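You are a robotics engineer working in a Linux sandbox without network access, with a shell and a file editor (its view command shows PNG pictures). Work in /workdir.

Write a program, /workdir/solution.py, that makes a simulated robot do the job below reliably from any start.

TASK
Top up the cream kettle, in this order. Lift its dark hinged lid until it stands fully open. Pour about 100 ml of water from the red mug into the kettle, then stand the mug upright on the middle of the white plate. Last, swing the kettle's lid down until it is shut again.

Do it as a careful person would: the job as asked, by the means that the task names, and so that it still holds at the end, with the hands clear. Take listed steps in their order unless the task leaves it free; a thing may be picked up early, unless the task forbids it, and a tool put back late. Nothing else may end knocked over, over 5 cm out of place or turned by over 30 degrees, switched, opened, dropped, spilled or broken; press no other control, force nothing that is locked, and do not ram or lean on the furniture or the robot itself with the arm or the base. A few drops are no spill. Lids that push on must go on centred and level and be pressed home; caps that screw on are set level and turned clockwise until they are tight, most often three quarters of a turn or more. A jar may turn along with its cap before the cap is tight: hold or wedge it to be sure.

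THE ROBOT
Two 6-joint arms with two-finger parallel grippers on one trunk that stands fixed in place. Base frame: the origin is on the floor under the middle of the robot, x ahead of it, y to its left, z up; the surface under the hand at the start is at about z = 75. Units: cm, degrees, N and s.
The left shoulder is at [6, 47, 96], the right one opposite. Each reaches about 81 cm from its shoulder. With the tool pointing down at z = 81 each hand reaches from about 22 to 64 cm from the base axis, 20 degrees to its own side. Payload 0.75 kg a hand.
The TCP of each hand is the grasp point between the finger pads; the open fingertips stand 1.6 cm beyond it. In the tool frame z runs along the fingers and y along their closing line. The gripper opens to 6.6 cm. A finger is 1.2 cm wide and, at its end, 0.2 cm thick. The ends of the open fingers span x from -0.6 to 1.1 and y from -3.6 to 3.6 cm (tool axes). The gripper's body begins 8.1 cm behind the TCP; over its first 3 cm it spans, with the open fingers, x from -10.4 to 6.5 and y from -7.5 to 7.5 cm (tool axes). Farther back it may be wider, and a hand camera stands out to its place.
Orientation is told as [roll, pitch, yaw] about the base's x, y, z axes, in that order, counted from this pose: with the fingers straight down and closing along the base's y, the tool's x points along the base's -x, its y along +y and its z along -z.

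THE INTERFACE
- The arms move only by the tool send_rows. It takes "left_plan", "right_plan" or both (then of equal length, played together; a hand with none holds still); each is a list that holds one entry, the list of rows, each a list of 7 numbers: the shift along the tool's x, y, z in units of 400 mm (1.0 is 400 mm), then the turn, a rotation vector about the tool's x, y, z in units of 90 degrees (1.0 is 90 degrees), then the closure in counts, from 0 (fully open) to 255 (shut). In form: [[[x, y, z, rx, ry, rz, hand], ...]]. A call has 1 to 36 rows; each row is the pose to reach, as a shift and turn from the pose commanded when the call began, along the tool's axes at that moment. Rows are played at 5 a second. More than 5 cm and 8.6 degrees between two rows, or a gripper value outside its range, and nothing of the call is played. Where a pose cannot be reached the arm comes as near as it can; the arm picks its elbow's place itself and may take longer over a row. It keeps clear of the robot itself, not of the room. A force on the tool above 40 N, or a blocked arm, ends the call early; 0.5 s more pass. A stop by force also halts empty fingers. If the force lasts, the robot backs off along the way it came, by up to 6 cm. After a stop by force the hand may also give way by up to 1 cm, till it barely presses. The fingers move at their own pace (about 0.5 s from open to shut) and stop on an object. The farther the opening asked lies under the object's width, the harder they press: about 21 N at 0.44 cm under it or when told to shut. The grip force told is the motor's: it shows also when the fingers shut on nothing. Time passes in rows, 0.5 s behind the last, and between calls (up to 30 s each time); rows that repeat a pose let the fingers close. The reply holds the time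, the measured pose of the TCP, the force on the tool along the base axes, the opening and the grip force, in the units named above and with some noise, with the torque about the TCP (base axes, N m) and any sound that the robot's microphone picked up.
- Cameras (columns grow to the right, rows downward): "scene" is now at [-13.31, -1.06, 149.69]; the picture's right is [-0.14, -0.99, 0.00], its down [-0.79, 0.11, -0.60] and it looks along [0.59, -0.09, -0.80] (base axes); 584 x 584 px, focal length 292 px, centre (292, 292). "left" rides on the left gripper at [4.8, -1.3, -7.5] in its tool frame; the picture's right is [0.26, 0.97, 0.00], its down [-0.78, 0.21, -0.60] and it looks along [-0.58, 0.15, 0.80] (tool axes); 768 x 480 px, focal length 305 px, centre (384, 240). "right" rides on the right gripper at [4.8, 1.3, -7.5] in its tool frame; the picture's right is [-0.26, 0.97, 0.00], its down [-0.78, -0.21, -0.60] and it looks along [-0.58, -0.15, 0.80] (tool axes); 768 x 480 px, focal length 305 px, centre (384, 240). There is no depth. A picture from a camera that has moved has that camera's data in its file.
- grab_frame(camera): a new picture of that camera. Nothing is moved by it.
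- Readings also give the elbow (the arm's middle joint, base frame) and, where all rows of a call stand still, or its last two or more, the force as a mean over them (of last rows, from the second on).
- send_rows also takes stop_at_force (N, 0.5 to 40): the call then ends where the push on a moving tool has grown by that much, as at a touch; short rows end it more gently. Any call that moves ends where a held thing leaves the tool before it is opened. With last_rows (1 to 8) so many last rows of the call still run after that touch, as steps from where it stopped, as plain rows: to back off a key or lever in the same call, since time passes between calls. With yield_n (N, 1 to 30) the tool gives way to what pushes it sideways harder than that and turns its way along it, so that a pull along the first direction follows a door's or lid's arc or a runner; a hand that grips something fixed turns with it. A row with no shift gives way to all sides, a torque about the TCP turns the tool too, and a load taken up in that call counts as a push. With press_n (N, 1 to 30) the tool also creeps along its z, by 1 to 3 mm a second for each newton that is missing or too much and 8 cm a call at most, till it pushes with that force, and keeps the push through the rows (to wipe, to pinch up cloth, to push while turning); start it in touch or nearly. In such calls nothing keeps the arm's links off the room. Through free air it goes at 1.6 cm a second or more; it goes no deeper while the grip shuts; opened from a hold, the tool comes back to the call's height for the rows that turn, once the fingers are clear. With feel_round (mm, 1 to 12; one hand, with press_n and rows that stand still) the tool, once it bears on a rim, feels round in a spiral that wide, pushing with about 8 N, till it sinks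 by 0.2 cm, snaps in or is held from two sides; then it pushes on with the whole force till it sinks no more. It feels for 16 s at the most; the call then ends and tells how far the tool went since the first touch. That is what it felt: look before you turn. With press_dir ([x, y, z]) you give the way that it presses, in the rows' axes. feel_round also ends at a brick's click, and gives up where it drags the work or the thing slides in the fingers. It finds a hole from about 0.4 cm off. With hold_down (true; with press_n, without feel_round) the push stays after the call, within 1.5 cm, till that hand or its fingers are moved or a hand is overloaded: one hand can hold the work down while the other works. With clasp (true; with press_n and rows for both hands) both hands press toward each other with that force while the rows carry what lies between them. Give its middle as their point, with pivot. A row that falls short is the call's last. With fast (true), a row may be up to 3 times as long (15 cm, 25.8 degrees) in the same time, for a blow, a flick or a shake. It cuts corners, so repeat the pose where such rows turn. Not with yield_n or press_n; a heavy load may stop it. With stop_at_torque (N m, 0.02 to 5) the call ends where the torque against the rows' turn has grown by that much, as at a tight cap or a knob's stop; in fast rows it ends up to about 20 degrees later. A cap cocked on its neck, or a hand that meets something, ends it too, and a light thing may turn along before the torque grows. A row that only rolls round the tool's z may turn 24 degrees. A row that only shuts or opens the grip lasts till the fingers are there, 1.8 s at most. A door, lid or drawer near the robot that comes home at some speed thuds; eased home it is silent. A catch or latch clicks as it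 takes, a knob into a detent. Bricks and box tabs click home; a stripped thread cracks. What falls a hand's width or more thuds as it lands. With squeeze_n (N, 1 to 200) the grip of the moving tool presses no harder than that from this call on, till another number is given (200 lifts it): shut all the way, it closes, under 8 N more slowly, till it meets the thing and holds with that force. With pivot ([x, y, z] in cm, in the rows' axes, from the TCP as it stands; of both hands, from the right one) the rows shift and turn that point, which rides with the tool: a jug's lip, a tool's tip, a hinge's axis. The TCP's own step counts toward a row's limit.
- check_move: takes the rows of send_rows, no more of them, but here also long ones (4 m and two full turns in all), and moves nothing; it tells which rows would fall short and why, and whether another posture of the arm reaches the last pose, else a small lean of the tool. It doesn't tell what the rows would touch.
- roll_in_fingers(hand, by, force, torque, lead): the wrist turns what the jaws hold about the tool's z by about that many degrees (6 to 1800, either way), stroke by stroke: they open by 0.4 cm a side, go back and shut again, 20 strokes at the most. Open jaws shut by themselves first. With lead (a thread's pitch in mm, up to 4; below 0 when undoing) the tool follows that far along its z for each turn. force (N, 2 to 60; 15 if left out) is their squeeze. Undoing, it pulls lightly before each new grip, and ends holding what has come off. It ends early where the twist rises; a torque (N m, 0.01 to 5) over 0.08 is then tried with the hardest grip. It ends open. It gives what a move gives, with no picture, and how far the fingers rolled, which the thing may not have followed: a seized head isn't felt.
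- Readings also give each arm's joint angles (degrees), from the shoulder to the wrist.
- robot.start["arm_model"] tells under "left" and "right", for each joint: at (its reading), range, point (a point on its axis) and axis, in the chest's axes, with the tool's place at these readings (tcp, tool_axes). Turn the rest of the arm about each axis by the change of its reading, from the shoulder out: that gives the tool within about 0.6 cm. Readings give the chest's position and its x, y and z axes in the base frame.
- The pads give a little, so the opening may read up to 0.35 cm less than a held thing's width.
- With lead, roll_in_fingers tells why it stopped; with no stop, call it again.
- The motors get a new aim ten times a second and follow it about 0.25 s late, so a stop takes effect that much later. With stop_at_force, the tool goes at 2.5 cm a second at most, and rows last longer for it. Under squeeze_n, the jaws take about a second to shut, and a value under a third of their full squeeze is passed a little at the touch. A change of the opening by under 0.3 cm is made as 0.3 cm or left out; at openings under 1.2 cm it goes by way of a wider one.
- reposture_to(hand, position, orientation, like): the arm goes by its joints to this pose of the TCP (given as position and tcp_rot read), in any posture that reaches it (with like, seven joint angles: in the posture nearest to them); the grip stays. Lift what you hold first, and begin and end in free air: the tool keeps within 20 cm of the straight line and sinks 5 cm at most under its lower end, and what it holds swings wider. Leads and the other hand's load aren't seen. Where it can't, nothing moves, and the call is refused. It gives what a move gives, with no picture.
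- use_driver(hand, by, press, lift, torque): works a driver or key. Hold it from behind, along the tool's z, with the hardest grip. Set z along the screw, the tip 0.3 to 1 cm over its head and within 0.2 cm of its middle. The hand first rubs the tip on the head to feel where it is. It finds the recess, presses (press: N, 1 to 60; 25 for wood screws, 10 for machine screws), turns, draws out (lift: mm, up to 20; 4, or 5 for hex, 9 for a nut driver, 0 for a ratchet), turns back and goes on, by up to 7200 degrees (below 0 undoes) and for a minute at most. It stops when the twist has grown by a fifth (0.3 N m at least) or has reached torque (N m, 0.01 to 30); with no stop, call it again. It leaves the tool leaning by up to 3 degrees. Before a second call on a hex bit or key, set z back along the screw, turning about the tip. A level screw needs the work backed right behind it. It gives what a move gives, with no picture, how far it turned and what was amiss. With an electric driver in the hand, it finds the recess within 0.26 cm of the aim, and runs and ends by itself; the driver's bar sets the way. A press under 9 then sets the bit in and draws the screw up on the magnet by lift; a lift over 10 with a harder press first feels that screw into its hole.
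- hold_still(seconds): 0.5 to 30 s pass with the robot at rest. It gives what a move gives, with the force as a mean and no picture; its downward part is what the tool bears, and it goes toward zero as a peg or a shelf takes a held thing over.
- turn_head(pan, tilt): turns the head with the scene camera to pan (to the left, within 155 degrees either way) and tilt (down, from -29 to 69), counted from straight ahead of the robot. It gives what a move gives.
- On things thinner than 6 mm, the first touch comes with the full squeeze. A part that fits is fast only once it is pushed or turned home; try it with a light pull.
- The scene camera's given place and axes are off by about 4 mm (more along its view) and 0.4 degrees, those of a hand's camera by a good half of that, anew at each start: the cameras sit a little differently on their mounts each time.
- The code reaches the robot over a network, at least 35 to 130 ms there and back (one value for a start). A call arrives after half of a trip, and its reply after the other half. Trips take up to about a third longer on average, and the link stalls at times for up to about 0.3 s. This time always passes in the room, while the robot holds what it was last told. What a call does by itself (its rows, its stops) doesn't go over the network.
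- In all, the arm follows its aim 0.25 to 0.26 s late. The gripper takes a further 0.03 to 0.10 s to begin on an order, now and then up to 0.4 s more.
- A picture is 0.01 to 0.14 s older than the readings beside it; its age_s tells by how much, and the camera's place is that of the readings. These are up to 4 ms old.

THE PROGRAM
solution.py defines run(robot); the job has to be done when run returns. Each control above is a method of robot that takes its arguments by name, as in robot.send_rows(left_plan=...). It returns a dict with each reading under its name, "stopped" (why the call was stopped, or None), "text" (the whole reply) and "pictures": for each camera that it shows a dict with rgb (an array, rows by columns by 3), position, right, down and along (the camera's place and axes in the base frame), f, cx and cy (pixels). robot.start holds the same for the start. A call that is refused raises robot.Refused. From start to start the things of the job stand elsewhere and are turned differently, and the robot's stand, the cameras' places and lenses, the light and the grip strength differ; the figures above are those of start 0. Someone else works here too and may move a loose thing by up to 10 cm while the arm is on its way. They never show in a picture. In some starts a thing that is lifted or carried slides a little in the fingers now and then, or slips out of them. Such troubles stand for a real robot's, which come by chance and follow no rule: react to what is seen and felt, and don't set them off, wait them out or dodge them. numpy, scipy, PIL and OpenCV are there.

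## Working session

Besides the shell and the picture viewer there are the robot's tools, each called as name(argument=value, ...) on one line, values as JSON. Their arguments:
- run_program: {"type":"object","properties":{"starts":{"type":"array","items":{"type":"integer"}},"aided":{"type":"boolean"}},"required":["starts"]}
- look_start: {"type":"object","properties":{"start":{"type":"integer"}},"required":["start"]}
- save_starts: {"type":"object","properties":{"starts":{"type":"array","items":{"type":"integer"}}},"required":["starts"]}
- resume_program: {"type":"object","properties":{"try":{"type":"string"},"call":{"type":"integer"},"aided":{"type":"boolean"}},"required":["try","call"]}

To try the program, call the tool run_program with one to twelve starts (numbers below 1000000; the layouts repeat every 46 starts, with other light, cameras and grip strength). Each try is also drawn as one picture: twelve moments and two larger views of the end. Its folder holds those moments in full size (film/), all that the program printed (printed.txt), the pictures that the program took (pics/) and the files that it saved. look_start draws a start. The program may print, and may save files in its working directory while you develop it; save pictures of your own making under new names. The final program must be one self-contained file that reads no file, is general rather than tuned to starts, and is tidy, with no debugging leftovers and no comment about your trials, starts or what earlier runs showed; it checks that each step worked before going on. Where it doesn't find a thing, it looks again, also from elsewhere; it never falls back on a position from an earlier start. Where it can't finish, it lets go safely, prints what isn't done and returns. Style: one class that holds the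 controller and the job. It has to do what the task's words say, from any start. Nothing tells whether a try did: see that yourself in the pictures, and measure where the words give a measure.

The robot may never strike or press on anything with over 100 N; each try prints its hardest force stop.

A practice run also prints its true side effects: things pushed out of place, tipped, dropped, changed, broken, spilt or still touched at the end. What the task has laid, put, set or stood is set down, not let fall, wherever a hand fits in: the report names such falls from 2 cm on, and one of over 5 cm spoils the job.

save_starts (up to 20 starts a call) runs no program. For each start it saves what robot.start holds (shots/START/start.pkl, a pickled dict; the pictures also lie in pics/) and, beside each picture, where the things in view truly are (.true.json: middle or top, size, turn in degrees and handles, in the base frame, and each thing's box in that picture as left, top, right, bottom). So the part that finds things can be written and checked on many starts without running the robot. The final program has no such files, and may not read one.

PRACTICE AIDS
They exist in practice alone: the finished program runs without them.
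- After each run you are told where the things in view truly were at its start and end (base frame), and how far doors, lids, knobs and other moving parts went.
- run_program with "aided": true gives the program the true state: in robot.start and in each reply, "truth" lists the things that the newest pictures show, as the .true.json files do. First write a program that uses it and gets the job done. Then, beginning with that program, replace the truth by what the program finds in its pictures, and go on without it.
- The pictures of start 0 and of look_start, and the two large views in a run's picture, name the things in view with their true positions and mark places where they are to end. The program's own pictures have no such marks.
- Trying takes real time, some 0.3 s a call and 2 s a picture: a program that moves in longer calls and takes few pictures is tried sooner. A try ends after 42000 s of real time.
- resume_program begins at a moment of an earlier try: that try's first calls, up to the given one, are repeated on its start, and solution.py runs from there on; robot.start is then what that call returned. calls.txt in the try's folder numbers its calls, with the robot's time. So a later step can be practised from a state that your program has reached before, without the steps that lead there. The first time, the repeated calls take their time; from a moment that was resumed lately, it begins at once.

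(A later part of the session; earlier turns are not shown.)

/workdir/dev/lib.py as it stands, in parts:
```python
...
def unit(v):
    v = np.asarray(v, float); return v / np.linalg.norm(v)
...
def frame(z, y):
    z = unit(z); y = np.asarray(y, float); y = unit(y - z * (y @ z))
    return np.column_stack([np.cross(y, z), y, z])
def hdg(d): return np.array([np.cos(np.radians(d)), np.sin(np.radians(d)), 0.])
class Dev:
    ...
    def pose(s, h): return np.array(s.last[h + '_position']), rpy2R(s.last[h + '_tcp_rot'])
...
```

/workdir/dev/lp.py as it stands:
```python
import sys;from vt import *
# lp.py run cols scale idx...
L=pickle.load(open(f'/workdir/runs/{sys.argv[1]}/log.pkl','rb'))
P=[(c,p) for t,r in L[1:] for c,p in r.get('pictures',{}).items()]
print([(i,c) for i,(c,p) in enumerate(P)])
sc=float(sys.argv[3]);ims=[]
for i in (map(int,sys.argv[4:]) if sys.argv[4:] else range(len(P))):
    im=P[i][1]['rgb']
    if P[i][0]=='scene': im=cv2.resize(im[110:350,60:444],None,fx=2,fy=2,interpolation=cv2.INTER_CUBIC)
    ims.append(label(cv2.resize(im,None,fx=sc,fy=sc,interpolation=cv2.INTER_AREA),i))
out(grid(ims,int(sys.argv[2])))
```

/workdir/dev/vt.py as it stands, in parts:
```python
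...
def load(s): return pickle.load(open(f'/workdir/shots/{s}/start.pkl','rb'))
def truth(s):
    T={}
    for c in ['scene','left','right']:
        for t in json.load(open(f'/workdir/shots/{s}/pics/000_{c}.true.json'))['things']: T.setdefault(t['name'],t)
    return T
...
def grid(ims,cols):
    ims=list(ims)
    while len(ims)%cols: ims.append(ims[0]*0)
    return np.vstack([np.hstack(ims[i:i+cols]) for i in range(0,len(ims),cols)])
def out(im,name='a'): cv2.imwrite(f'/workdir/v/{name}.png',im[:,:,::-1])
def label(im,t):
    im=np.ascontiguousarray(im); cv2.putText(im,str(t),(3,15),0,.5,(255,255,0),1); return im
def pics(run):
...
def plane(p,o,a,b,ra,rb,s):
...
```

```bash
cd /workdir; sed -e 's/lid.*M \[/M [/' -e "s/{.*//" runs/008_start0/printed.txt | head -34 | tail -29 | grep -v '^tilt'; for s in 1 2; do sed -e 's/lid.*M \[/M [/' runs/008_start$s/printed.txt | head -12 | cut -c1-200; done;  cd dev; python3 lp.py 008_start0 3 0.66 1 3 4 6 8 9 11 12 13 14 15 16 >/dev/null
```

```text
 err [0.09 0.05 0.01] t 12.3 p [28.44, -5.29, 89.51] F [-3.3, -5.0, -6.9] w 3.51 0.0 M [26.6, -8.6, 79.7] 0 
 err [0.26 0.32 0.03] t 14.1 p [28.61, -5.02, 83.73] F [0.6, 4.7, 6.5] w 3.51 0.1 M [26.6, -8.6, 79.7] 0 
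 err [ 0.06 -0.11 -0.48] t 14.8 p [28.41, -5.45, 83.22] F [8.4, 15.8, -3.7] w 3.51 0.0 M [26.6, -8.6, 79.7] 0 
 err [-0.05 -0.15 -0.17] t 15.6 p [28.3, -5.49, 83.53] F [10.2, 17.8, -4.2] w 3.51 0.0 M [26.6, -8.6, 79.7] 0 
grip t 20.0 p [28.29, -5.49, 83.7] F [6.8, 12.5, 0.3] w 0.46 6.4 M [25.2, -9.0, 79.8] 1 
grip t 21.4 p [28.19, -5.45, 83.72] F [6.2, 13.6, -0.1] w 0.46 21.6 M [25.1, -9.0, 79.8] 1 
 err [-0.21 -0.31 -1.38] t 24.6 p [28.14, -5.65, 95.12] F [0.5, 1.0, -15.1] w 0.46 20.8 M [25.0, -9.2, 91.3] 3 
 err [-0.17  0.44  0.25] t 28.4 p [48.43, -16.73, 97.25] F [-24.1, -15.8, -11.8] w 0.46 21.2 M [44.1, -18.2, 93.5] 1 
 t 35.6 p [48.71, -17.17, 96.82] F [18.5, 14.7, -4.4] w 0.44 21.1 M [46.4, -17.2, 91.1] 28 
 t 41.0 p [48.65, -17.27, 97.03] F [17.1, 12.0, -6.0] w 0.44 21.1 M [47.7, -16.5, 90.8] 44 
 t 45.5 p [48.59, -17.29, 96.93] F [17.3, 11.0, -8.4] w 0.44 20.8 M [48.3, -15.7, 90.7] 53 
 t 49.5 p [48.61, -17.1, 97.33] F [10.4, 5.1, -2.0] w 0.44 21.3 M [48.8, -15.3, 91.1] 58 
 t 53.4 p [48.51, -16.94, 97.38] F [0.6, 2.5, 4.6] w 0.44 20.7 M [49.2, -14.8, 91.3] 64 
 t 57.2 p [48.66, -17.26, 97.09] F [2.0, 1.7, 5.2] w 0.44 21.1 M [49.7, -14.9, 91.1] 68 
 t 61.1 p [48.72, -17.36, 96.99] F [2.6, 1.6, 4.7] w 0.44 20.9 M [50.3, -14.6, 91.1] 73 
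 t 65.1 p [48.64, -17.16, 96.96] F [3.6, 0.5, 5.7] w 0.44 22.0 M [50.6, -14.1, 91.3] 78 
 t 69.1 p [48.53, -17.04, 96.81] F [2.4, 1.6, 6.5] w 0.44 20.7 M [50.8, -13.7, 91.4] 83 
 t 74.4 p [48.42, -17.19, 96.4] F [-10.9, -5.3, 6.8] w 0.44 20.9 M [51.6, -13.2, 91.9] 97 
...................................................................................................................................................................................................................................................................................................................................................................................................................................................................................................................................................................................................................................................................................................................................................................................................................................................................................................................................................................................................................................................................................................................................................................................................................................................................................................................................................................................................................................................................................................................................................................................................................................................................................................................................................................................................................................................................................................................................................................................................................................................................................................................................................................................................................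.................................................................................................................................................................................................................................................................................................................................................................................
 err [-0.18  0.05  0.18] t 3.0 p [29.82, 45.05, 115.18] F [10.2, -0.9, 7.0] w 6.6 0.1 M [33.0, -14.5, 79.7] 0 {}
 err [-0.02  0.13  0.1 ] t 6.0 p [27.04, -13.43, 110.13] F [10.7, 17.4, 10.5] w 6.6 0.0 M [33.0, -14.5, 79.7] 0 {}
 err [ 0.05  0.14 -0.09] t 9.4 p [30.61, -11.03, 94.41] F [1.8, 3.6, 6.0] w 6.6 0.1 M [33.0, -14.5, 79.7] 0 {}
 err [ 0.02 -0.13 -0.4 ] t 10.5 p [31.74, -12.26, 89.1] F [2.2, 3.5, 6.3] w 6.6 0.1 M [33.0, -14.5, 79.7] 0 {}
 err [-0.44 -0.44 -1.1 ] t 11.7 p [34.92, -12.09, 88.4] F [-12.1, -13.8, -0.8] w 3.5 0.1 M [33.0, -14.5, 79.7] 0 {}
 err [-0.   -0.09 -0.4 ] t 12.5 p [35.36, -11.74, 89.1] F [-2.9, -1.8, -9.6] w 3.5 0.0 M [33.0, -14.5, 79.7] 0 {}
 err [0.19 0.03 0.17] t 13.3 p [35.55, -11.62, 89.67] F [0.6, 1.5, -7.3] w 3.5 0.0 M [33.0, -14.5, 79.7] 0 {}
 err [1.08 0.85 2.35] t 15.2 p [36.44, -10.8, 86.05] F [13.7, 12.5, 25.7] w 3.42 0.0 M [33.5, -14.3, 79.9] 7 {}
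 err [1.1  0.81 2.35] t 16.6 p [36.46, -10.84, 86.05] F [-3.8, -4.4, 1.4] w 3.48 0.1 M [33.5, -14.3, 79.9] 7 {'stopped': 'stopped in row 3 (right hand): the force on the tool passed its limit at 41 N 
 err [1.05 0.84 2.36] t 17.8 p [36.41, -10.81, 86.06] F [7.5, 7.1, 18.8] w 3.45 0.1 M [33.5, -14.3, 79.9] 7 {'stops so far': '1, the hardest at 41 N'}
grip t 21.7 p [36.41, -11.19, 85.61] F [9.0, 5.1, 14.3] w 0.0 15.1 M [34.2, -13.8, 80.1] 17 {'stops so far': '1, the hardest at 41 N'}
grip t 23.1 p [36.41, -11.19, 85.61] F [8.8, 5.1, 13.6] w 0.0 14.7 M [34.2, -13.8, 80.1] 17 {'stops so far': '1, the hardest at 41 N'}
 err [-0.05 -0.21 -0.62] t 2.2 p [29.95, 44.79, 114.38] F [-9.7, 1.4, -9.5] w 6.59 0.0 M [34.5, -7.0, 79.7] 0 {}
 err [-0.02  0.05  0.05] t 5.3 p [27.89, -10.9, 110.13] F [12.0, 20.0, 10.7] w 6.59 0.1 M [34.5, -7.0, 79.7] 0 {}
 err [0.11 0.05 0.09] t 8.9 p [31.93, -3.81, 94.59] F [2.4, 1.8, 5.3] w 6.59 0.1 M [34.5, -7.0, 79.7] 0 {}
 err [ 0.02  0.18 -0.45] t 9.9 p [33.06, -4.55, 89.05] F [1.2, 2.8, 5.5] w 6.59 0.0 M [34.5, -7.0, 79.7] 0 {}
 err [-0.34 -0.28 -1.32] t 10.9 p [36.31, -4.27, 88.18] F [-13.7, -18.9, -1.1] w 3.51 0.0 M [34.5, -7.0, 79.7] 0 {}
 err [-0.03  0.02 -0.57] t 11.7 p [36.62, -3.97, 88.93] F [-4.4, -4.2, -7.1] w 3.51 0.0 M [34.5, -7.0, 79.7] 0 {}
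 err [ 0.04  0.04 -0.36] t 12.4 p [36.69, -3.95, 89.14] F [6.2, 9.8, -4.5] w 3.51 0.1 M [34.5, -7.0, 79.7] 0 {}
 err [0.76 0.15 2.63] t 14.3 p [37.41, -3.84, 86.33] F [9.2, 10.1, 24.0] w 3.55 2.1 M [34.8, -6.9, 79.9] 3 {}
 err [ 1.15 -0.    2.61] t 15.5 p [37.8, -3.99, 86.31] F [0.9, 0.7, 3.1] w 3.51 0.7 M [35.0, -7.0, 79.9] 6 {'stopped': 'stopped in row 3 (right hand): the force on the tool passed its limit at 40 N (t
 err [0.75 0.08 2.62] t 16.6 p [37.4, -3.91, 86.32] F [-9.4, -17.7, 14.5] w 3.55 0.8 M [34.8, -6.9, 79.9] 3 {'stops so far': '1, the hardest at 40 N'}
grip t 20.9 p [36.44, -3.52, 84.53] F [4.3, 8.6, 6.7] w 0.59 6.3 M [36.3, -8.1, 79.9] 6 {'stops so far': '1, the hardest at 40 N'}
grip t 22.2 p [36.44, -3.52, 84.53] F [3.5, 8.3, 7.7] w 0.55 30.4 M [36.3, -8.1, 79.9] 6 {'stops so far': '1, the hardest at 40 N'}
```

View /workdir/v/a.png

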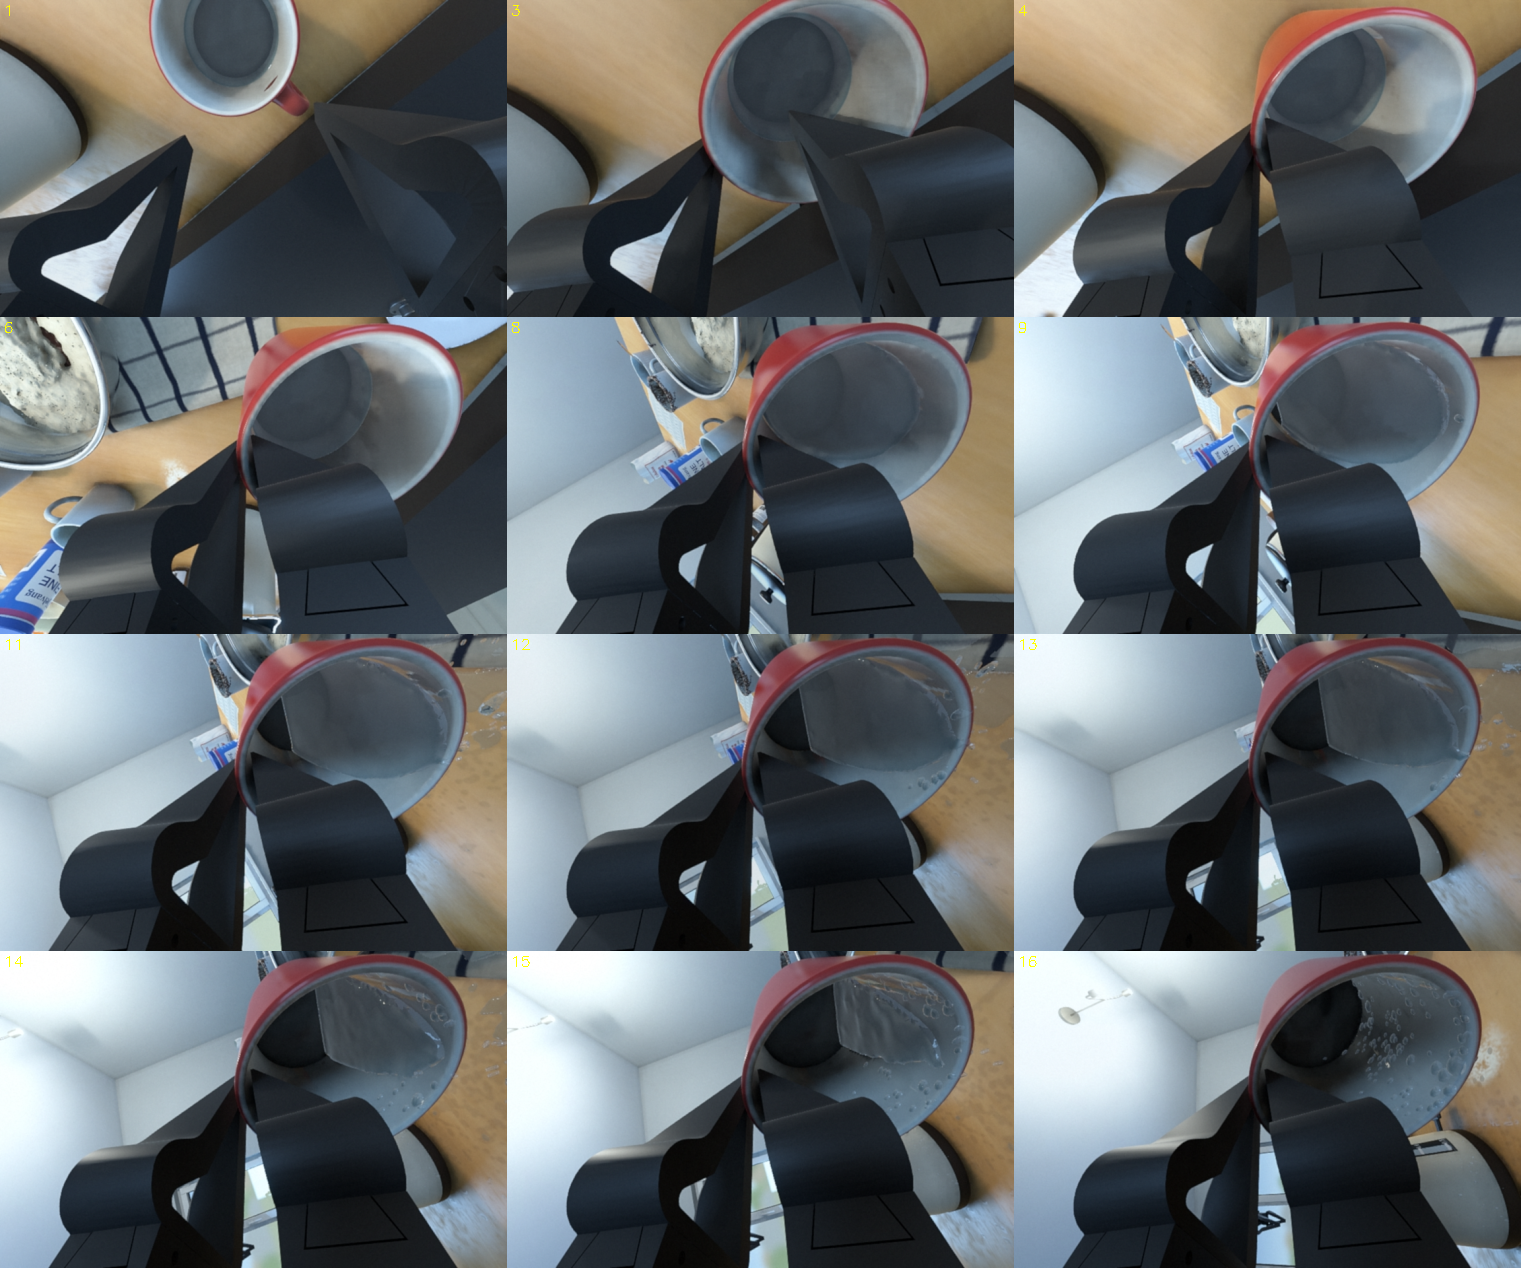

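```bash
cd /workdir/dev; cat > z5.py <<'E'
from vt import *; from lib import *
ims=[]
for run,idx in (('008_start0',[4,9,13]),('008_start2',[5,13,14])):
  P=pics(run)
  for i in idx:
    im=P[i]['rgb'][0:290,340:730]
    ims.append(label(cv2.resize((255*(im/255.)**.7).astype(np.uint8),None,fx=1.7,fy=1.7,interpolation=cv2.INTER_CUBIC),(i,P[i]['T']['mug']['tilt'])))
out(grid([ims[i] for i in (0,3,1,4,2,5)],2))
E
python3 z5.py
```

```text
(no output)
```

View /workdir/v/a.png

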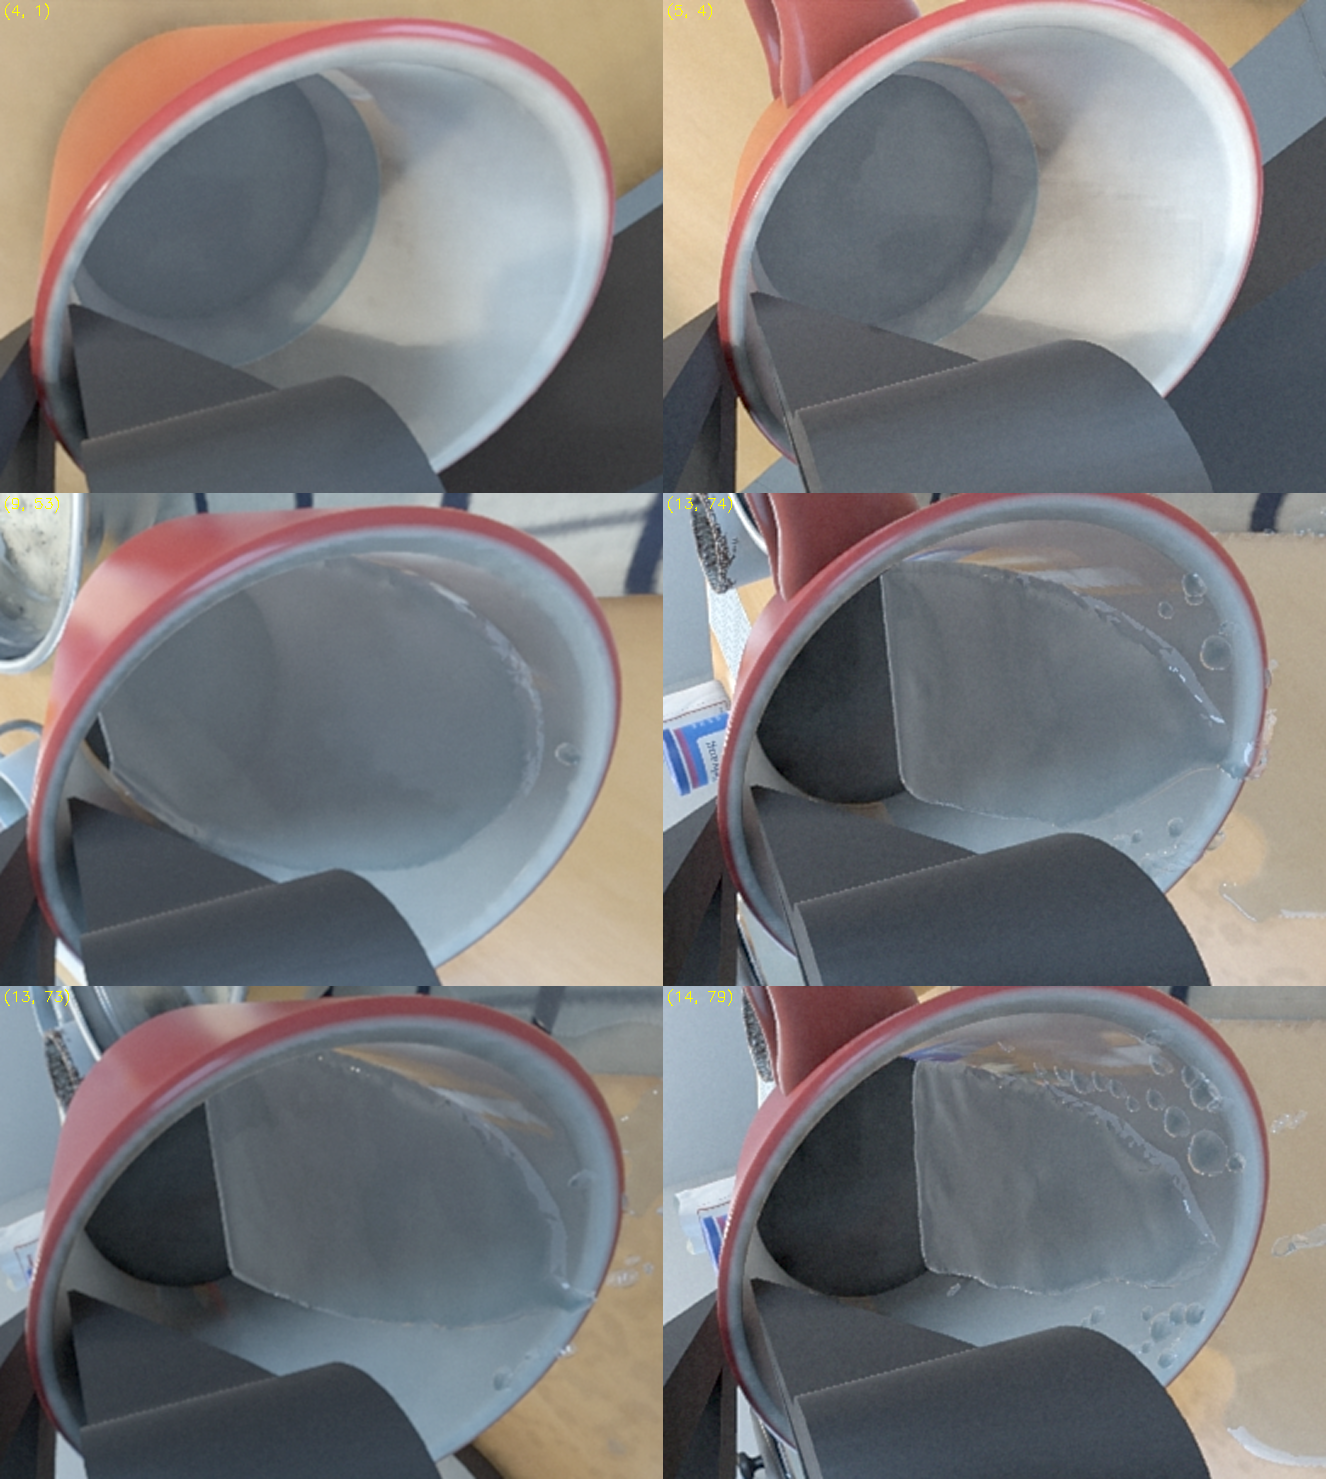

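```bash
cd /workdir
cd dev; cat > z6.py <<'E'
from vt import *; from lib import *
ims=[]
for s in [9,15,17]:
    p=load(s)['pictures']['scene'];T=truth(s);c=np.array(T['kettle lid']['centre']);c[2]=75
    x=unit(np.r_[(np.array(T['kettle lid']['pivot'])-c)[:2],0])
    ims.append(plane(p,c,x,-Z,(-12,16),(-26,2),18))
P=pics('003_start0')
for p in (P[2],P[6],pics('005_start0')[10]):
    c=np.array([41.9,14.1,94.9]);ims.append(plane(p,c,hdg(57),hdg(-33),(-14,14),(-14,14),18))
out(grid(ims,3))
E
python3 z6.py
```

```text
(no output)
```

View /workdir/v/a.png

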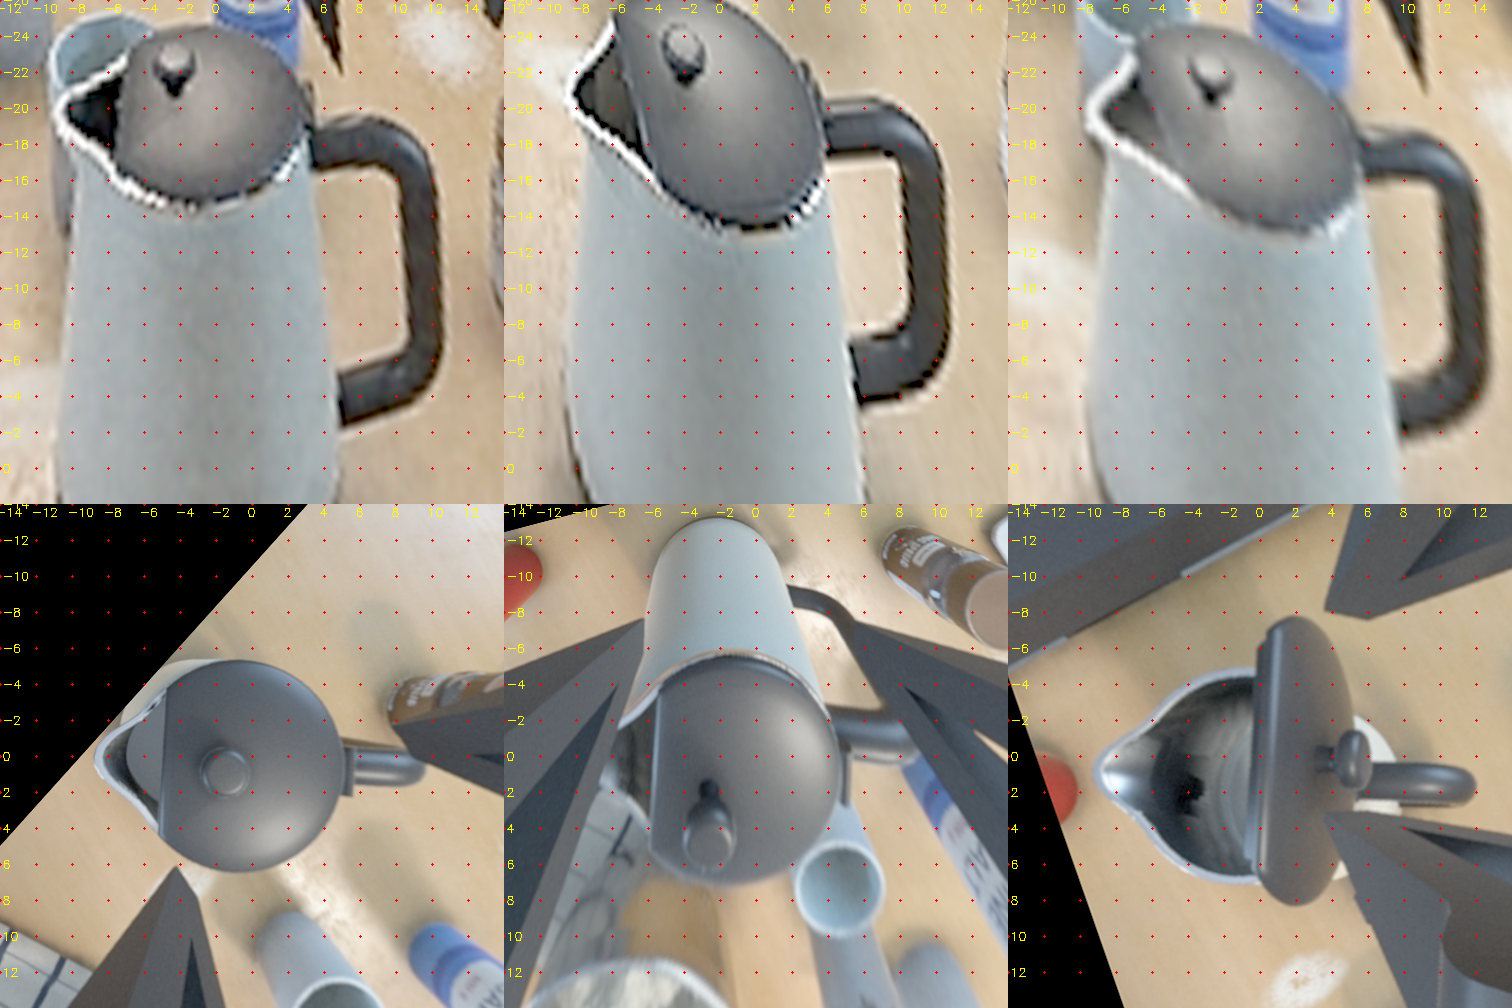

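```bash
cd /workdir; sed -n '7,15p' runs/005_start0/printed.txt | sed -e 's/M \[.*\] 0//'; cd dev; python3 -c "
import pickle
L=pickle.load(open('/workdir/runs/005_start0/log.pkl','rb'))
ks=set()
for run in ['005_start0','008_start0','007_start0']:
  for t,r in pickle.load(open(f'/workdir/runs/{run}/log.pkl','rb')): ks|=set(r)
print(ks)
for t,r in L[11:14]: print(t,[x for x in r['truth'] if x['name']=='kettle lid'])
"
```

```text
grip t 10.9 p [41.24, 12.67, 98.1] F [3.5, -2.5, -0.1] w 2.29 21.0 lid 0.1 K [43.5, 16.4, 84.8] 0  {}
 err [-0.06  0.06 -1.37] t 12.9 p [41.55, 13.55, 98.48] F [-3.4, 2.7, -18.2] w 2.29 20.6 lid 0.5 K [43.6, 16.7, 84.9] 2  {}
grip t 14.7 p [41.47, 13.32, 99.6] F [2.9, -4.0, -6.9] w 3.99 0.0 lid 2.9 K [43.4, 16.4, 84.8] 0  {}
grip t 17.3 p [41.47, 13.32, 99.6] F [2.5, -3.1, -6.8] w 3.99 0.1 lid 2.9 K [43.4, 16.4, 84.8] 0  {}
 err [0.11 0.03 0.51] t 18.2 p [41.29, 12.85, 98.88] F [2.5, -1.4, 6.9] w 3.99 0.1 lid 2.9 K [43.4, 16.4, 84.8] 0  {}
 err [ 0.03 -0.08 -0.08] t 19.1 p [41.21, 12.74, 98.29] F [1.3, 1.1, 3.9] w 3.99 0.0 lid 2.9 K [43.4, 16.4, 84.8] 0  {}
grip t 21.0 p [41.16, 12.72, 98.24] F [-0.1, 0.7, 5.9] w 2.29 20.9 lid 2.7 K [43.4, 16.4, 84.8] 0  {}
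 err [-0.12 -0.12 -0.19] t 23.0 p [42.24, 14.55, 101.21] F [1.4, -2.9, -7.0] w 2.29 20.8 lid 29.4 K [43.4, 16.4, 84.8] 0  {}
grip t 25.0 p [42.38, 14.75, 101.25] F [11.4, -10.3, -1.6] w 3.99 0.1 lid 2.9 K [43.4, 16.4, 84.8] 0  {}
{'right_elbow', 'left_elbow', 'stops so far', "right joints allow a turn about the tool's z of", 'chest position', 'left_moment', 'left_grip_force', 'right_force', 'right_moment', 'right_tcp_rot', 'right_grip_force', 'head pan, tilt', 'stopped in row 4 (right hand)', 'right_position', 'right_mean force', 'truth', 'taken', 'left_gripper_width', 'right_gripper_width', 'text', 'left_joint angles', "left joints allow a turn about the tool's z of", 'left_mean force', 'left_position', 'arm_model', 'stopped', 'chest axes', 'left_tcp_rot', 'left_force', 'time_s', 'right_joint angles', 'stopped in row 5 (right hand)', 'pictures'}
 [{'name': 'kettle lid', 'centre': [42.2, 14.8, 95.2], 'handles': [[41.4, 13.5, 97.6]], 'moves': 'turns', 'axis': [-0.84, 0.54, 0.0], 'pivot': [45.4, 19.6, 94.9], 'now': 0.5, 'shut_open': [0.0, 82.0]}]
pic  [{'name': 'kettle lid', 'centre': [42.2, 14.7, 95.2], 'handles': [[41.4, 13.4, 97.7]], 'moves': 'turns', 'axis': [-0.84, 0.54, 0.0], 'pivot': [45.4, 19.5, 94.9], 'now': 1.1, 'shut_open': [0.0, 82.0]}]
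grip [{'name': 'kettle lid', 'centre': [41.9, 14.1, 95.2], 'handles': [[41.1, 12.8, 97.6]], 'moves': 'turns', 'axis': [-0.84, 0.54, 0.0], 'pivot': [45.1, 18.9, 94.9], 'now': 2.9, 'shut_open': [0.0, 82.0]}]
```

```bash
mkdir -p /workdir/src && cd /workdir/src && cat > a_geom.py <<'E'
"""Top up the kettle: open its lid, pour 100 ml from the mug, stand the mug on the plate, shut the lid.

Lengths are in cm and angles in degrees. A pose is a pair (position, rotation matrix). The frames of the
kettle and the mug have their origin in the middle of the rim, x toward the handle and z up.
"""
import itertools

import cv2
import numpy as np
from scipy import ndimage, optimize
from scipy.spatial import cKDTree
from scipy.spatial.transform import Rotation

X, Y, Z = np.eye(3)
POUR_ML = 100.0
TABLE_Z = 75.0

KETTLE_HEIGHT, KETTLE_R, SPOUT_X = 19.6, 5.8, -8.15
LID_CUT_X, LID_OPEN, LID_AJAR = -4.2, 82.0, 3.0
HINGE, KNOB, KNOB_R = np.array([5.85, 0, 0.3]), np.array([-1.6, 0, 2.6]), 1.15
MUG_HEIGHT, MUG_R, MUG_GLAZE_R, MUG_INNER_R, MUG_DEPTH = 9.5, 3.9, 3.72, 3.5, 8.6
PLATE_HEIGHT, PLATE_R, PLATE_WELL = 2.2, 10.0, 0.8
DARK, PALE, RED, OTHER = range(4)


# ---------------------------------------------------------------- geometry

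def unit(v):
    return np.asarray(v, float) / np.linalg.norm(v, axis=-1, keepdims=True)


def wrap(angle):
    return (angle + 180.0) % 360.0 - 180.0


def heading(angle):
    a = np.radians(angle)
    return np.stack([np.cos(a), np.sin(a), np.zeros_like(a)], -1)


def bearing(v):
    return np.degrees(np.arctan2(v[..., 1], v[..., 0]))


def turn(axis, angle):
    return cv2.Rodrigues(unit(axis) * np.radians(angle))[0]


def turn_vector(rotation):
    return Rotation.from_matrix(rotation).as_rotvec(degrees=True)


def from_turn_vector(vector):
    return cv2.Rodrigues(np.radians(np.asarray(vector, float)))[0]


def angle_between(a, b):
    return np.degrees(np.arccos(np.clip(unit(a) @ unit(b), -1, 1)))


def tool_axes(along, closing):
    """The tool's rotation with the fingers along one direction and closing along another."""
    z = unit(along)
    y = unit(closing - z * (closing @ z))
    return np.column_stack([np.cross(y, z), y, z])


def place(pose, points):
    return pose[0] + np.asarray(points) @ pose[1].T


def compose(a, b):
    return place(a, b[0]), a[1] @ b[1]


def invert(pose):
    return -pose[1].T @ pose[0], pose[1].T


def shifted(pose, shift):
    return pose[0] + shift, pose[1]


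def between(a, b, step, swing):
    """Evenly spaced poses after a and up to b, at most step cm and swing degrees apart."""
    vector = turn_vector(a[1].T @ b[1])
    count = max(1, int(np.ceil(max(np.linalg.norm(b[0] - a[0]) / step, np.linalg.norm(vector) / swing))))
    return [(a[0] + (b[0] - a[0]) * t, a[1] @ from_turn_vector(vector * t)) for t in np.arange(1, count + 1) / count]


# ---------------------------------------------------------------- shapes, as clouds of surface points

def circle(radius, z=0.0, start=0.0, end=360.0, count=120):
    return radius * heading(np.linspace(start, end, count, endpoint=False)) + z * Z


def polyline(corners, gap):
    corners = np.asarray(corners, float)
    run = np.r_[0, np.cumsum(np.linalg.norm(np.diff(corners, axis=0), axis=1))]
    at = np.linspace(0, run[-1], int(run[-1] / gap) + 2)
    return np.column_stack([np.interp(at, run, column) for column in corners.T])


def lathe(profile, gap):
    return np.vstack([circle(r, z, count=int(2 * np.pi * r / gap) + 1) for r, z in polyline(profile, gap)])


def tube(corners, radius, gap):
    """A round bar along a line of (x, z) corners."""
    line = polyline([(x, 0, z) for x, z in corners], gap)
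    side = np.cross(unit(np.gradient(line, axis=0)), Y)
    return np.vstack([line + a * side + b * Y for a, b, _ in circle(radius, count=int(2 * np.pi * radius / gap) + 1)])


def box(xs, ys, zs, gap):
    axes = [np.linspace(a, b, int(np.ceil(abs(b - a) / gap)) + 1) for a, b in (xs, ys, zs)]
    points = np.stack(np.meshgrid(*axes), -1).reshape(-1, 3)
    return points[((points == points.min(0)) | (points == points.max(0))).any(1)]


def painted(*parts):
    return np.vstack([p for p, _ in parts]), np.concatenate([np.full(len(p), colour) for p, colour in parts])


def lid_pose(angle):
    """The lid's pose in the kettle's frame."""
    rotation = turn(Y, angle)
    return HINGE - rotation @ HINGE, rotation


def lid_shape(gap):
    dome = lathe([(0, 1.35), (2.5, 1.2), (4.5, 0.8), (KETTLE_R, 0.35), (KETTLE_R, 0.05), (0, 0.05)], gap)
    return dome[dome[:, 0] > LID_CUT_X]


def knob_shape(gap):
    return KNOB + lathe([(0, 0.45), (0.9, 0.45), (KNOB_R, 0), (0.4, -0.6), (0.4, -1.3)], gap)


def kettle_shape(lid_angle, gap):
    body = lathe([(KETTLE_R, 0), (7.6, -18.0)], gap)
    beak = np.clip(1 - np.abs(wrap(bearing(body) - 180)) / 42, 0, 1) ** 1.6 * np.clip(1 + body[:, 2] / 5, 0, 1)
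    body[:, 0] += (SPOUT_X + KETTLE_R) * beak
    handle = tube([(6, -1.8), (9.8, -1.4), (11.6, -2.4), (12.4, -4.5), (12.5, -12.5), (11.4, -14.6), (7.5, -15.8)], 1.15, gap)
    inside = np.vstack([body[body[:, 2] > -gap / 2] * share for share in np.arange(0.9, 0, -gap / 8)])
    parts = [(body, PALE), (lathe([(7.75, -18.2), (7.75, -19.6)], gap), DARK), (handle, DARK)]
    if lid_angle is not None:
        parts += [(inside, DARK), (place(lid_pose(lid_angle), np.vstack([lid_shape(gap), knob_shape(gap)])), DARK)]
    return painted(*parts)


def mug_shape(gap):
    handle = tube([(3.9, -1.9), (5.6, -1.3), (6.9, -2.2), (7.2, -3.8), (6.4, -5.8), (3.9, -7.6)], 0.6, gap)
    return painted((lathe([(MUG_R, -0.2), (MUG_R, -MUG_HEIGHT), (0, -MUG_HEIGHT)], gap), RED), (handle, RED),
                   (lathe([(MUG_GLAZE_R, 0), (0, 0)], gap), OTHER))


def plate_shape(gap):
    return painted((lathe([(PLATE_R, 0), (6, PLATE_WELL - PLATE_HEIGHT), (0, PLATE_WELL - PLATE_HEIGHT)], gap), PALE))


def finger_shape(side, opening, gap):
    """One finger in the tool's frame: a wedge that widens from its tip toward the rail."""
    slices = []
    for z in np.r_[np.arange(1.6, -4.2, -gap), np.arange(-4.2, -7.6, -gap)]:
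        t = min(1.0, (1.6 - z) / 5.8)
        slices.append(box((-0.35 - 1.95 * t, 0.85 + 1.95 * t), (0, 0.2 + 2.2 * t), (z, z), gap))
    return (np.vstack(slices) + opening / 2 * Y) * [1, side, 1]


def hand_shape(gap):
    """The rail, the motor, the wrist and the two camera brackets in the tool's frame."""
    return np.vstack([box((-3.3, 2), (-7.5, 7.5), (-9.8, -7.5), gap), box((-3.5, 2), (-2.6, 2.6), (-22, -9.8), gap),
                      box((-10.6, -3.5), (-2.6, 2.6), (-13.3, -9.3), gap), box((2, 6.5), (-2.4, 2.4), (-9.2, -7), gap)])


E
cat > c_vision.py <<'E'
# ---------------------------------------------------------------- pictures

def project(view, points):
    """Pixel places (column, row) of points; the middle of the first pixel is (0, 0)."""
    ray = np.asarray(points) - view["position"]
    scale = view["f"] / np.maximum(ray @ view["along"], 0.3)
    return np.stack([view["cx"] - 0.5 + ray @ view["right"] * scale, view["cy"] - 0.5 + ray @ view["down"] * scale], -1)


def sample(image, pixels):
    """Values of a one-channel image at pixel places, NaN outside it."""
    return ndimage.map_coordinates(image, [pixels[..., 1], pixels[..., 0]], order=1, cval=np.nan)


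def ramp(value, low, high):
    return np.clip((value - low) / (high - low), 0, 1)


def level_grid(centre, half, cell):
    steps = np.arange(-half, half + cell / 2, cell)
    return centre + steps[:, None, None] * X + steps[None, :, None] * Y


def colour_maps(view):
    """How dark, how pale and how red each pixel is, with the wooden table as the colour reference."""
    rgb = view["rgb"].astype(np.float32)
    table = project(view, level_grid(np.array([50, 0, TABLE_Z]), 40, 1.0)).reshape(-1, 2)
    seen = np.column_stack([sample(rgb[..., k], table) for k in range(3)])
    wood = seen[seen[:, 0] > 1.25 * seen[:, 2] + 8]
    if len(wood) > 50:
        rgb *= np.array([185, 148, 100], np.float32) / np.median(wood, 0)
    r, g, b = rgb.transpose(2, 0, 1)
    grey = 1 - ramp((r - b) / (r + b + 20), 0.1, 0.22)
    red = ramp((r - g) / (r + g + 20), 0.17, 0.33)
    light = ramp(g, 85, 125)
    return np.stack([(1 - light) * np.maximum(grey, 1 - ramp(r, 50, 90)) * (1 - red), light * grey, red, 1 - red])


def render(view, points, colours):
    """The pixels that a painted cloud covers and the colour of the nearest point in each."""
    pixels = np.rint(project(view, points)).astype(int)
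    order = np.argsort(points @ view["along"])
    _, first = np.unique(pixels[order, 0] * 100003 + pixels[order, 1], return_index=True)
    return order[first]


def agreement(view, maps, points, colours):
    """The share of the points (last but one axis) that show their colour."""
    pixels = project(view, points)
    total = sum(np.nan_to_num(sample(maps[c], pixels[..., colours == c, :])).sum(-1) for c in np.unique(colours))
    return total / len(colours)


def match_shape(view, maps, shape, position, yaws):
    """Slides and turns an upright shape near a place till it agrees best: (share, position, yaw)."""
    points, colours = shape

    def slide(start, yaw, half, cell, most):
        turned = points @ turn(Z, yaw).T
        shown = render(view, start + turned, colours)
        shown = shown[::len(shown) // most + 1]
        places = level_grid(start, half, cell).reshape(-1, 3)
        shares = agreement(view, maps, places[:, None] + turned[shown], colours[shown])
        return shares.max(), places[shares.argmax()], yaw

    best = max((slide(position, yaw, 2.0, 0.5, 600) for yaw in yaws), key=lambda found: found[0])
    if len(yaws) > 1:
        best = max((slide(best[1], best[2] + more, 0.6, 0.2, 3000) for more in range(-10, 11, 2)), key=lambda found: found[0])
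    return slide(best[1], best[2], 0.5, 0.1, 3000)


def likely_places(view, maps, shape, height, ring, count):
    """Places on the table where the picture shows the round part of a shape and little of its colour beside it."""
    points, colours = shape
    places = level_grid(np.array([50, 0, TABLE_Z + height]), 62, 1.0)[25:92]
    middle = places[33, 62]
    shown = render(view, middle + points, colours)
    shown = shown[np.hypot(points[shown, 0], points[shown, 1]) < ring - 1.5]
    shown = shown[::len(shown) // 150 + 1]
    score = np.min([agreement(view, maps, places[:, :, None] + points[part], colours[part])
                    for part in (shown[colours[shown] == c] for c in np.unique(colours[shown]))], 0)
    around = circle(ring, count=24)
    score -= 0.5 * agreement(view, maps, places[:, :, None] + around, np.full(24, colours[shown].min()))
    peaks = np.argwhere(score == ndimage.maximum_filter(score, 9))
    return [places[i, j] for i, j in sorted(peaks, key=lambda ij: -score[ij[0], ij[1]])[:count]]


E
cd ../dev; cat > t_scene.py <<'E'
import time,vt
exec(open('../src/a_geom.py').read()+open('../src/c_vision.py').read())
np.set_printoptions(precision=1,suppress=True)
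for s in range(36):
    v=vt.load(s)['pictures']['scene'];T=vt.truth(s);maps=colour_maps(v);t0=time.time();o=f'{s:2d}'
    for shape,h,ring,yaws,c,yw in ((kettle_shape(0,.22),19.6,9.5,range(0,360,10),T['kettle lid']['centre'],T['kettle']['yaw']),(mug_shape(.18),9.5,6.5,range(0,360,10),T['mug']['centre'],T['mug']['yaw']),(plate_shape(.22),2.2,11.6,[0],T['side plate']['centre'],0)):
        r=[match_shape(v,maps,shape,p,yaws) for p in likely_places(v,maps,shape,h,ring,2)]
        o+=f' | {r[0][0]:.2f} {r[1][0]:.2f} {(r[0][1]-c)[0]:5.1f}{(r[0][1]-c)[1]:5.1f} {wrap(r[0][2]-yw):4.0f}'
    print(o,round(time.time()-t0,1))
E
python3 t_scene.py
```

```text
 0 | 0.75 0.55  -0.6  0.0  137 | 0.86 0.34   1.5  0.3   -3 | 0.97 0.91  -0.2  0.3    0 1.2
 1 | 0.77 0.78  -0.7 -0.3    3 | 0.87 0.37  -1.6 -0.1  167 | 0.97 0.91   0.4 -0.2    0 1.1
 2 | 0.78 0.59   0.6  0.4  -78 | 0.84 0.34  -0.4  2.1 -120 | 0.98 0.92   0.6  0.5    0 1.1
 3 | 0.71 0.61  -0.2  0.2    2 | 0.87 0.37  -0.1 -1.1   65 | 0.95 0.91  -0.4  0.8    0 1.2
 4 | 0.80 0.67  -0.4 -0.5  -50 | 0.84 0.36   1.1  0.8  -43 | 0.98 0.85  -0.8  0.3    0 1.1
 5 | 0.78 0.50   0.1 -0.5    1 | 0.71 0.30  -1.1  1.1 -145 | 1.00 0.93   0.1 -0.8    0 1.3
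 6 | 0.84 0.54   0.0 -0.5    1 | 0.81 0.35   1.4  0.4  -15 | 0.99 0.90  -0.3  0.0    0 1.1
 7 | 0.79 0.60   0.6  0.4    1 | 0.83 0.33   1.6 -0.5 -139 | 0.99 0.93   0.4  0.2    0 1.0
 8 | 0.70 0.73  -0.5  0.3   -2 | 0.85 0.34   1.1  0.5    0 | 0.92 0.90  -0.7  0.4    0 1.1
 9 | 0.84 0.54   0.5 -0.9    0 | 0.89 0.34   0.2 -2.3   76 | 0.98 0.92  -0.1 -0.6    0 1.1
10 | 0.78 0.53   1.2  0.5    1 | 0.86 0.36   2.4  0.6  -20 | 0.97 0.83   0.7  0.4    0 1.1
11 | 0.79 0.54   0.2  0.0    2 | 0.84 0.44  -1.7 -0.3    1 | 0.99 0.83   0.0  0.0    0 1.2
12 | 0.79 0.54  -0.5 -0.8   -1 | 0.85 0.36   0.6  0.9  -71 | 0.97 0.90  -0.4 -0.4    0 1.0
13 | 0.79 0.63  -0.1 -0.7  -66 | 0.82 0.33  -0.9  0.9 -116 | 0.96 0.92   0.0 -0.6    0 1.0
14 | 0.81 0.62   0.8  0.0  -74 | 0.86 0.31   0.1 -1.5  109 | 0.99 0.83   0.5  0.0    0 1.0
15 | 0.77 0.51   0.8 -0.6  106 | 0.89 0.37   2.8 -0.5    1 | 0.97 0.92   1.0 -0.1    0 1.0
16 | 0.77 0.60   0.6  1.7    0 | 0.83 0.33   1.9  0.7    1 | 0.99 0.94  -0.3  0.8    0 1.1
17 | 0.81 0.51  -0.1  0.6    1 | 0.82 0.33   1.6  0.8    1 | 0.97 0.94  -0.2  0.8    0 1.2
18 | 0.78 0.72   0.2 -0.8    1 | 0.89 0.41  -0.7  0.7 -146 | 0.98 0.91   0.3 -0.7    0 1.2
19 | 0.81 0.77   0.4  0.5   -1 | 0.88 0.34  -0.1  1.8 -132 | 0.96 0.91   0.7  0.4    0 1.1
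20 | 0.81 0.52  -0.3 -0.4  -37 | 0.85 0.34  -0.5  1.3 -114 | 0.99 0.92   0.0 -0.2    0 1.3
21 | 0.79 0.51   0.1 -0.7  -80 | 0.86 0.34   1.5 -0.6   11 | 0.98 0.92  -0.1  0.2    0 1.3
22 | 0.82 0.55  -0.5 -0.2  -41 | 0.87 0.38  -0.4  1.6 -116 | 0.98 0.91  -0.3 -0.1    0 1.3
23 | 0.80 0.81  -0.2  0.2    2 | 0.85 0.34   0.7 -0.7   53 | 0.94 0.93  -0.4  0.5    0 1.2
24 | 0.67 0.51   1.2  0.2  -34 | 0.81 0.33   1.4  0.7  108 | 1.00 0.87   0.8 -0.8    0 1.1
25 | 0.78 0.54   0.2  0.8 -101 | 0.88 0.38   2.1  0.8  -21 | 0.97 0.99   0.0  0.5    0 1.2
26 | 0.77 0.64   0.1 -0.1   -2 | 0.81 0.34   1.9  0.2   -9 | 0.99 0.79   0.2 -0.1    0 1.1
27 | 0.80 0.64  -0.3  0.2   -1 | 0.89 0.35   1.5 -0.8    5 | 0.97 0.91  -0.1  0.5    0 1.1
28 | 0.80 0.57  -0.4 -0.9    1 | 0.86 0.33  -0.1 -2.5  108 | 0.99 1.00   0.2 -0.9    0 1.1
29 | 0.80 0.83   0.6  0.4    0 | 0.86 0.33  -1.5 -0.6  170 | 0.99 0.91   0.2 -0.5    0 1.1
30 | 0.80 0.60  -0.1  0.8  -91 | 0.84 0.35   0.1  2.0  -81 | 0.99 0.86   0.0  0.6    0 1.2
31 | 0.81 0.62  -0.2 -1.3   -1 | 0.87 0.37   0.6 -2.4   46 | 0.98 0.92  -0.5 -0.8    0 1.1
32 | 0.55 0.80   4.4-38.6  169 | 0.86 0.31   0.9 -1.4    2 | 0.97 0.87  -0.6  0.0    0 1.2
33 | 0.78 0.46   0.1  0.6  -95 | 0.82 0.38  -1.2 -0.5  113 | 0.91 0.94  -0.2  0.9    0 1.1
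34 | 0.77 0.64  -0.2  0.6    1 | 0.88 0.33  -1.2  2.0 -131 | 0.97 0.86  -0.1  0.8    0 1.1
35 | 0.77 0.53  -0.2  0.3    2 | 0.91 0.34  -0.8  1.6 -144 | 0.97 0.92  -0.1  0.0    0 1.0
```

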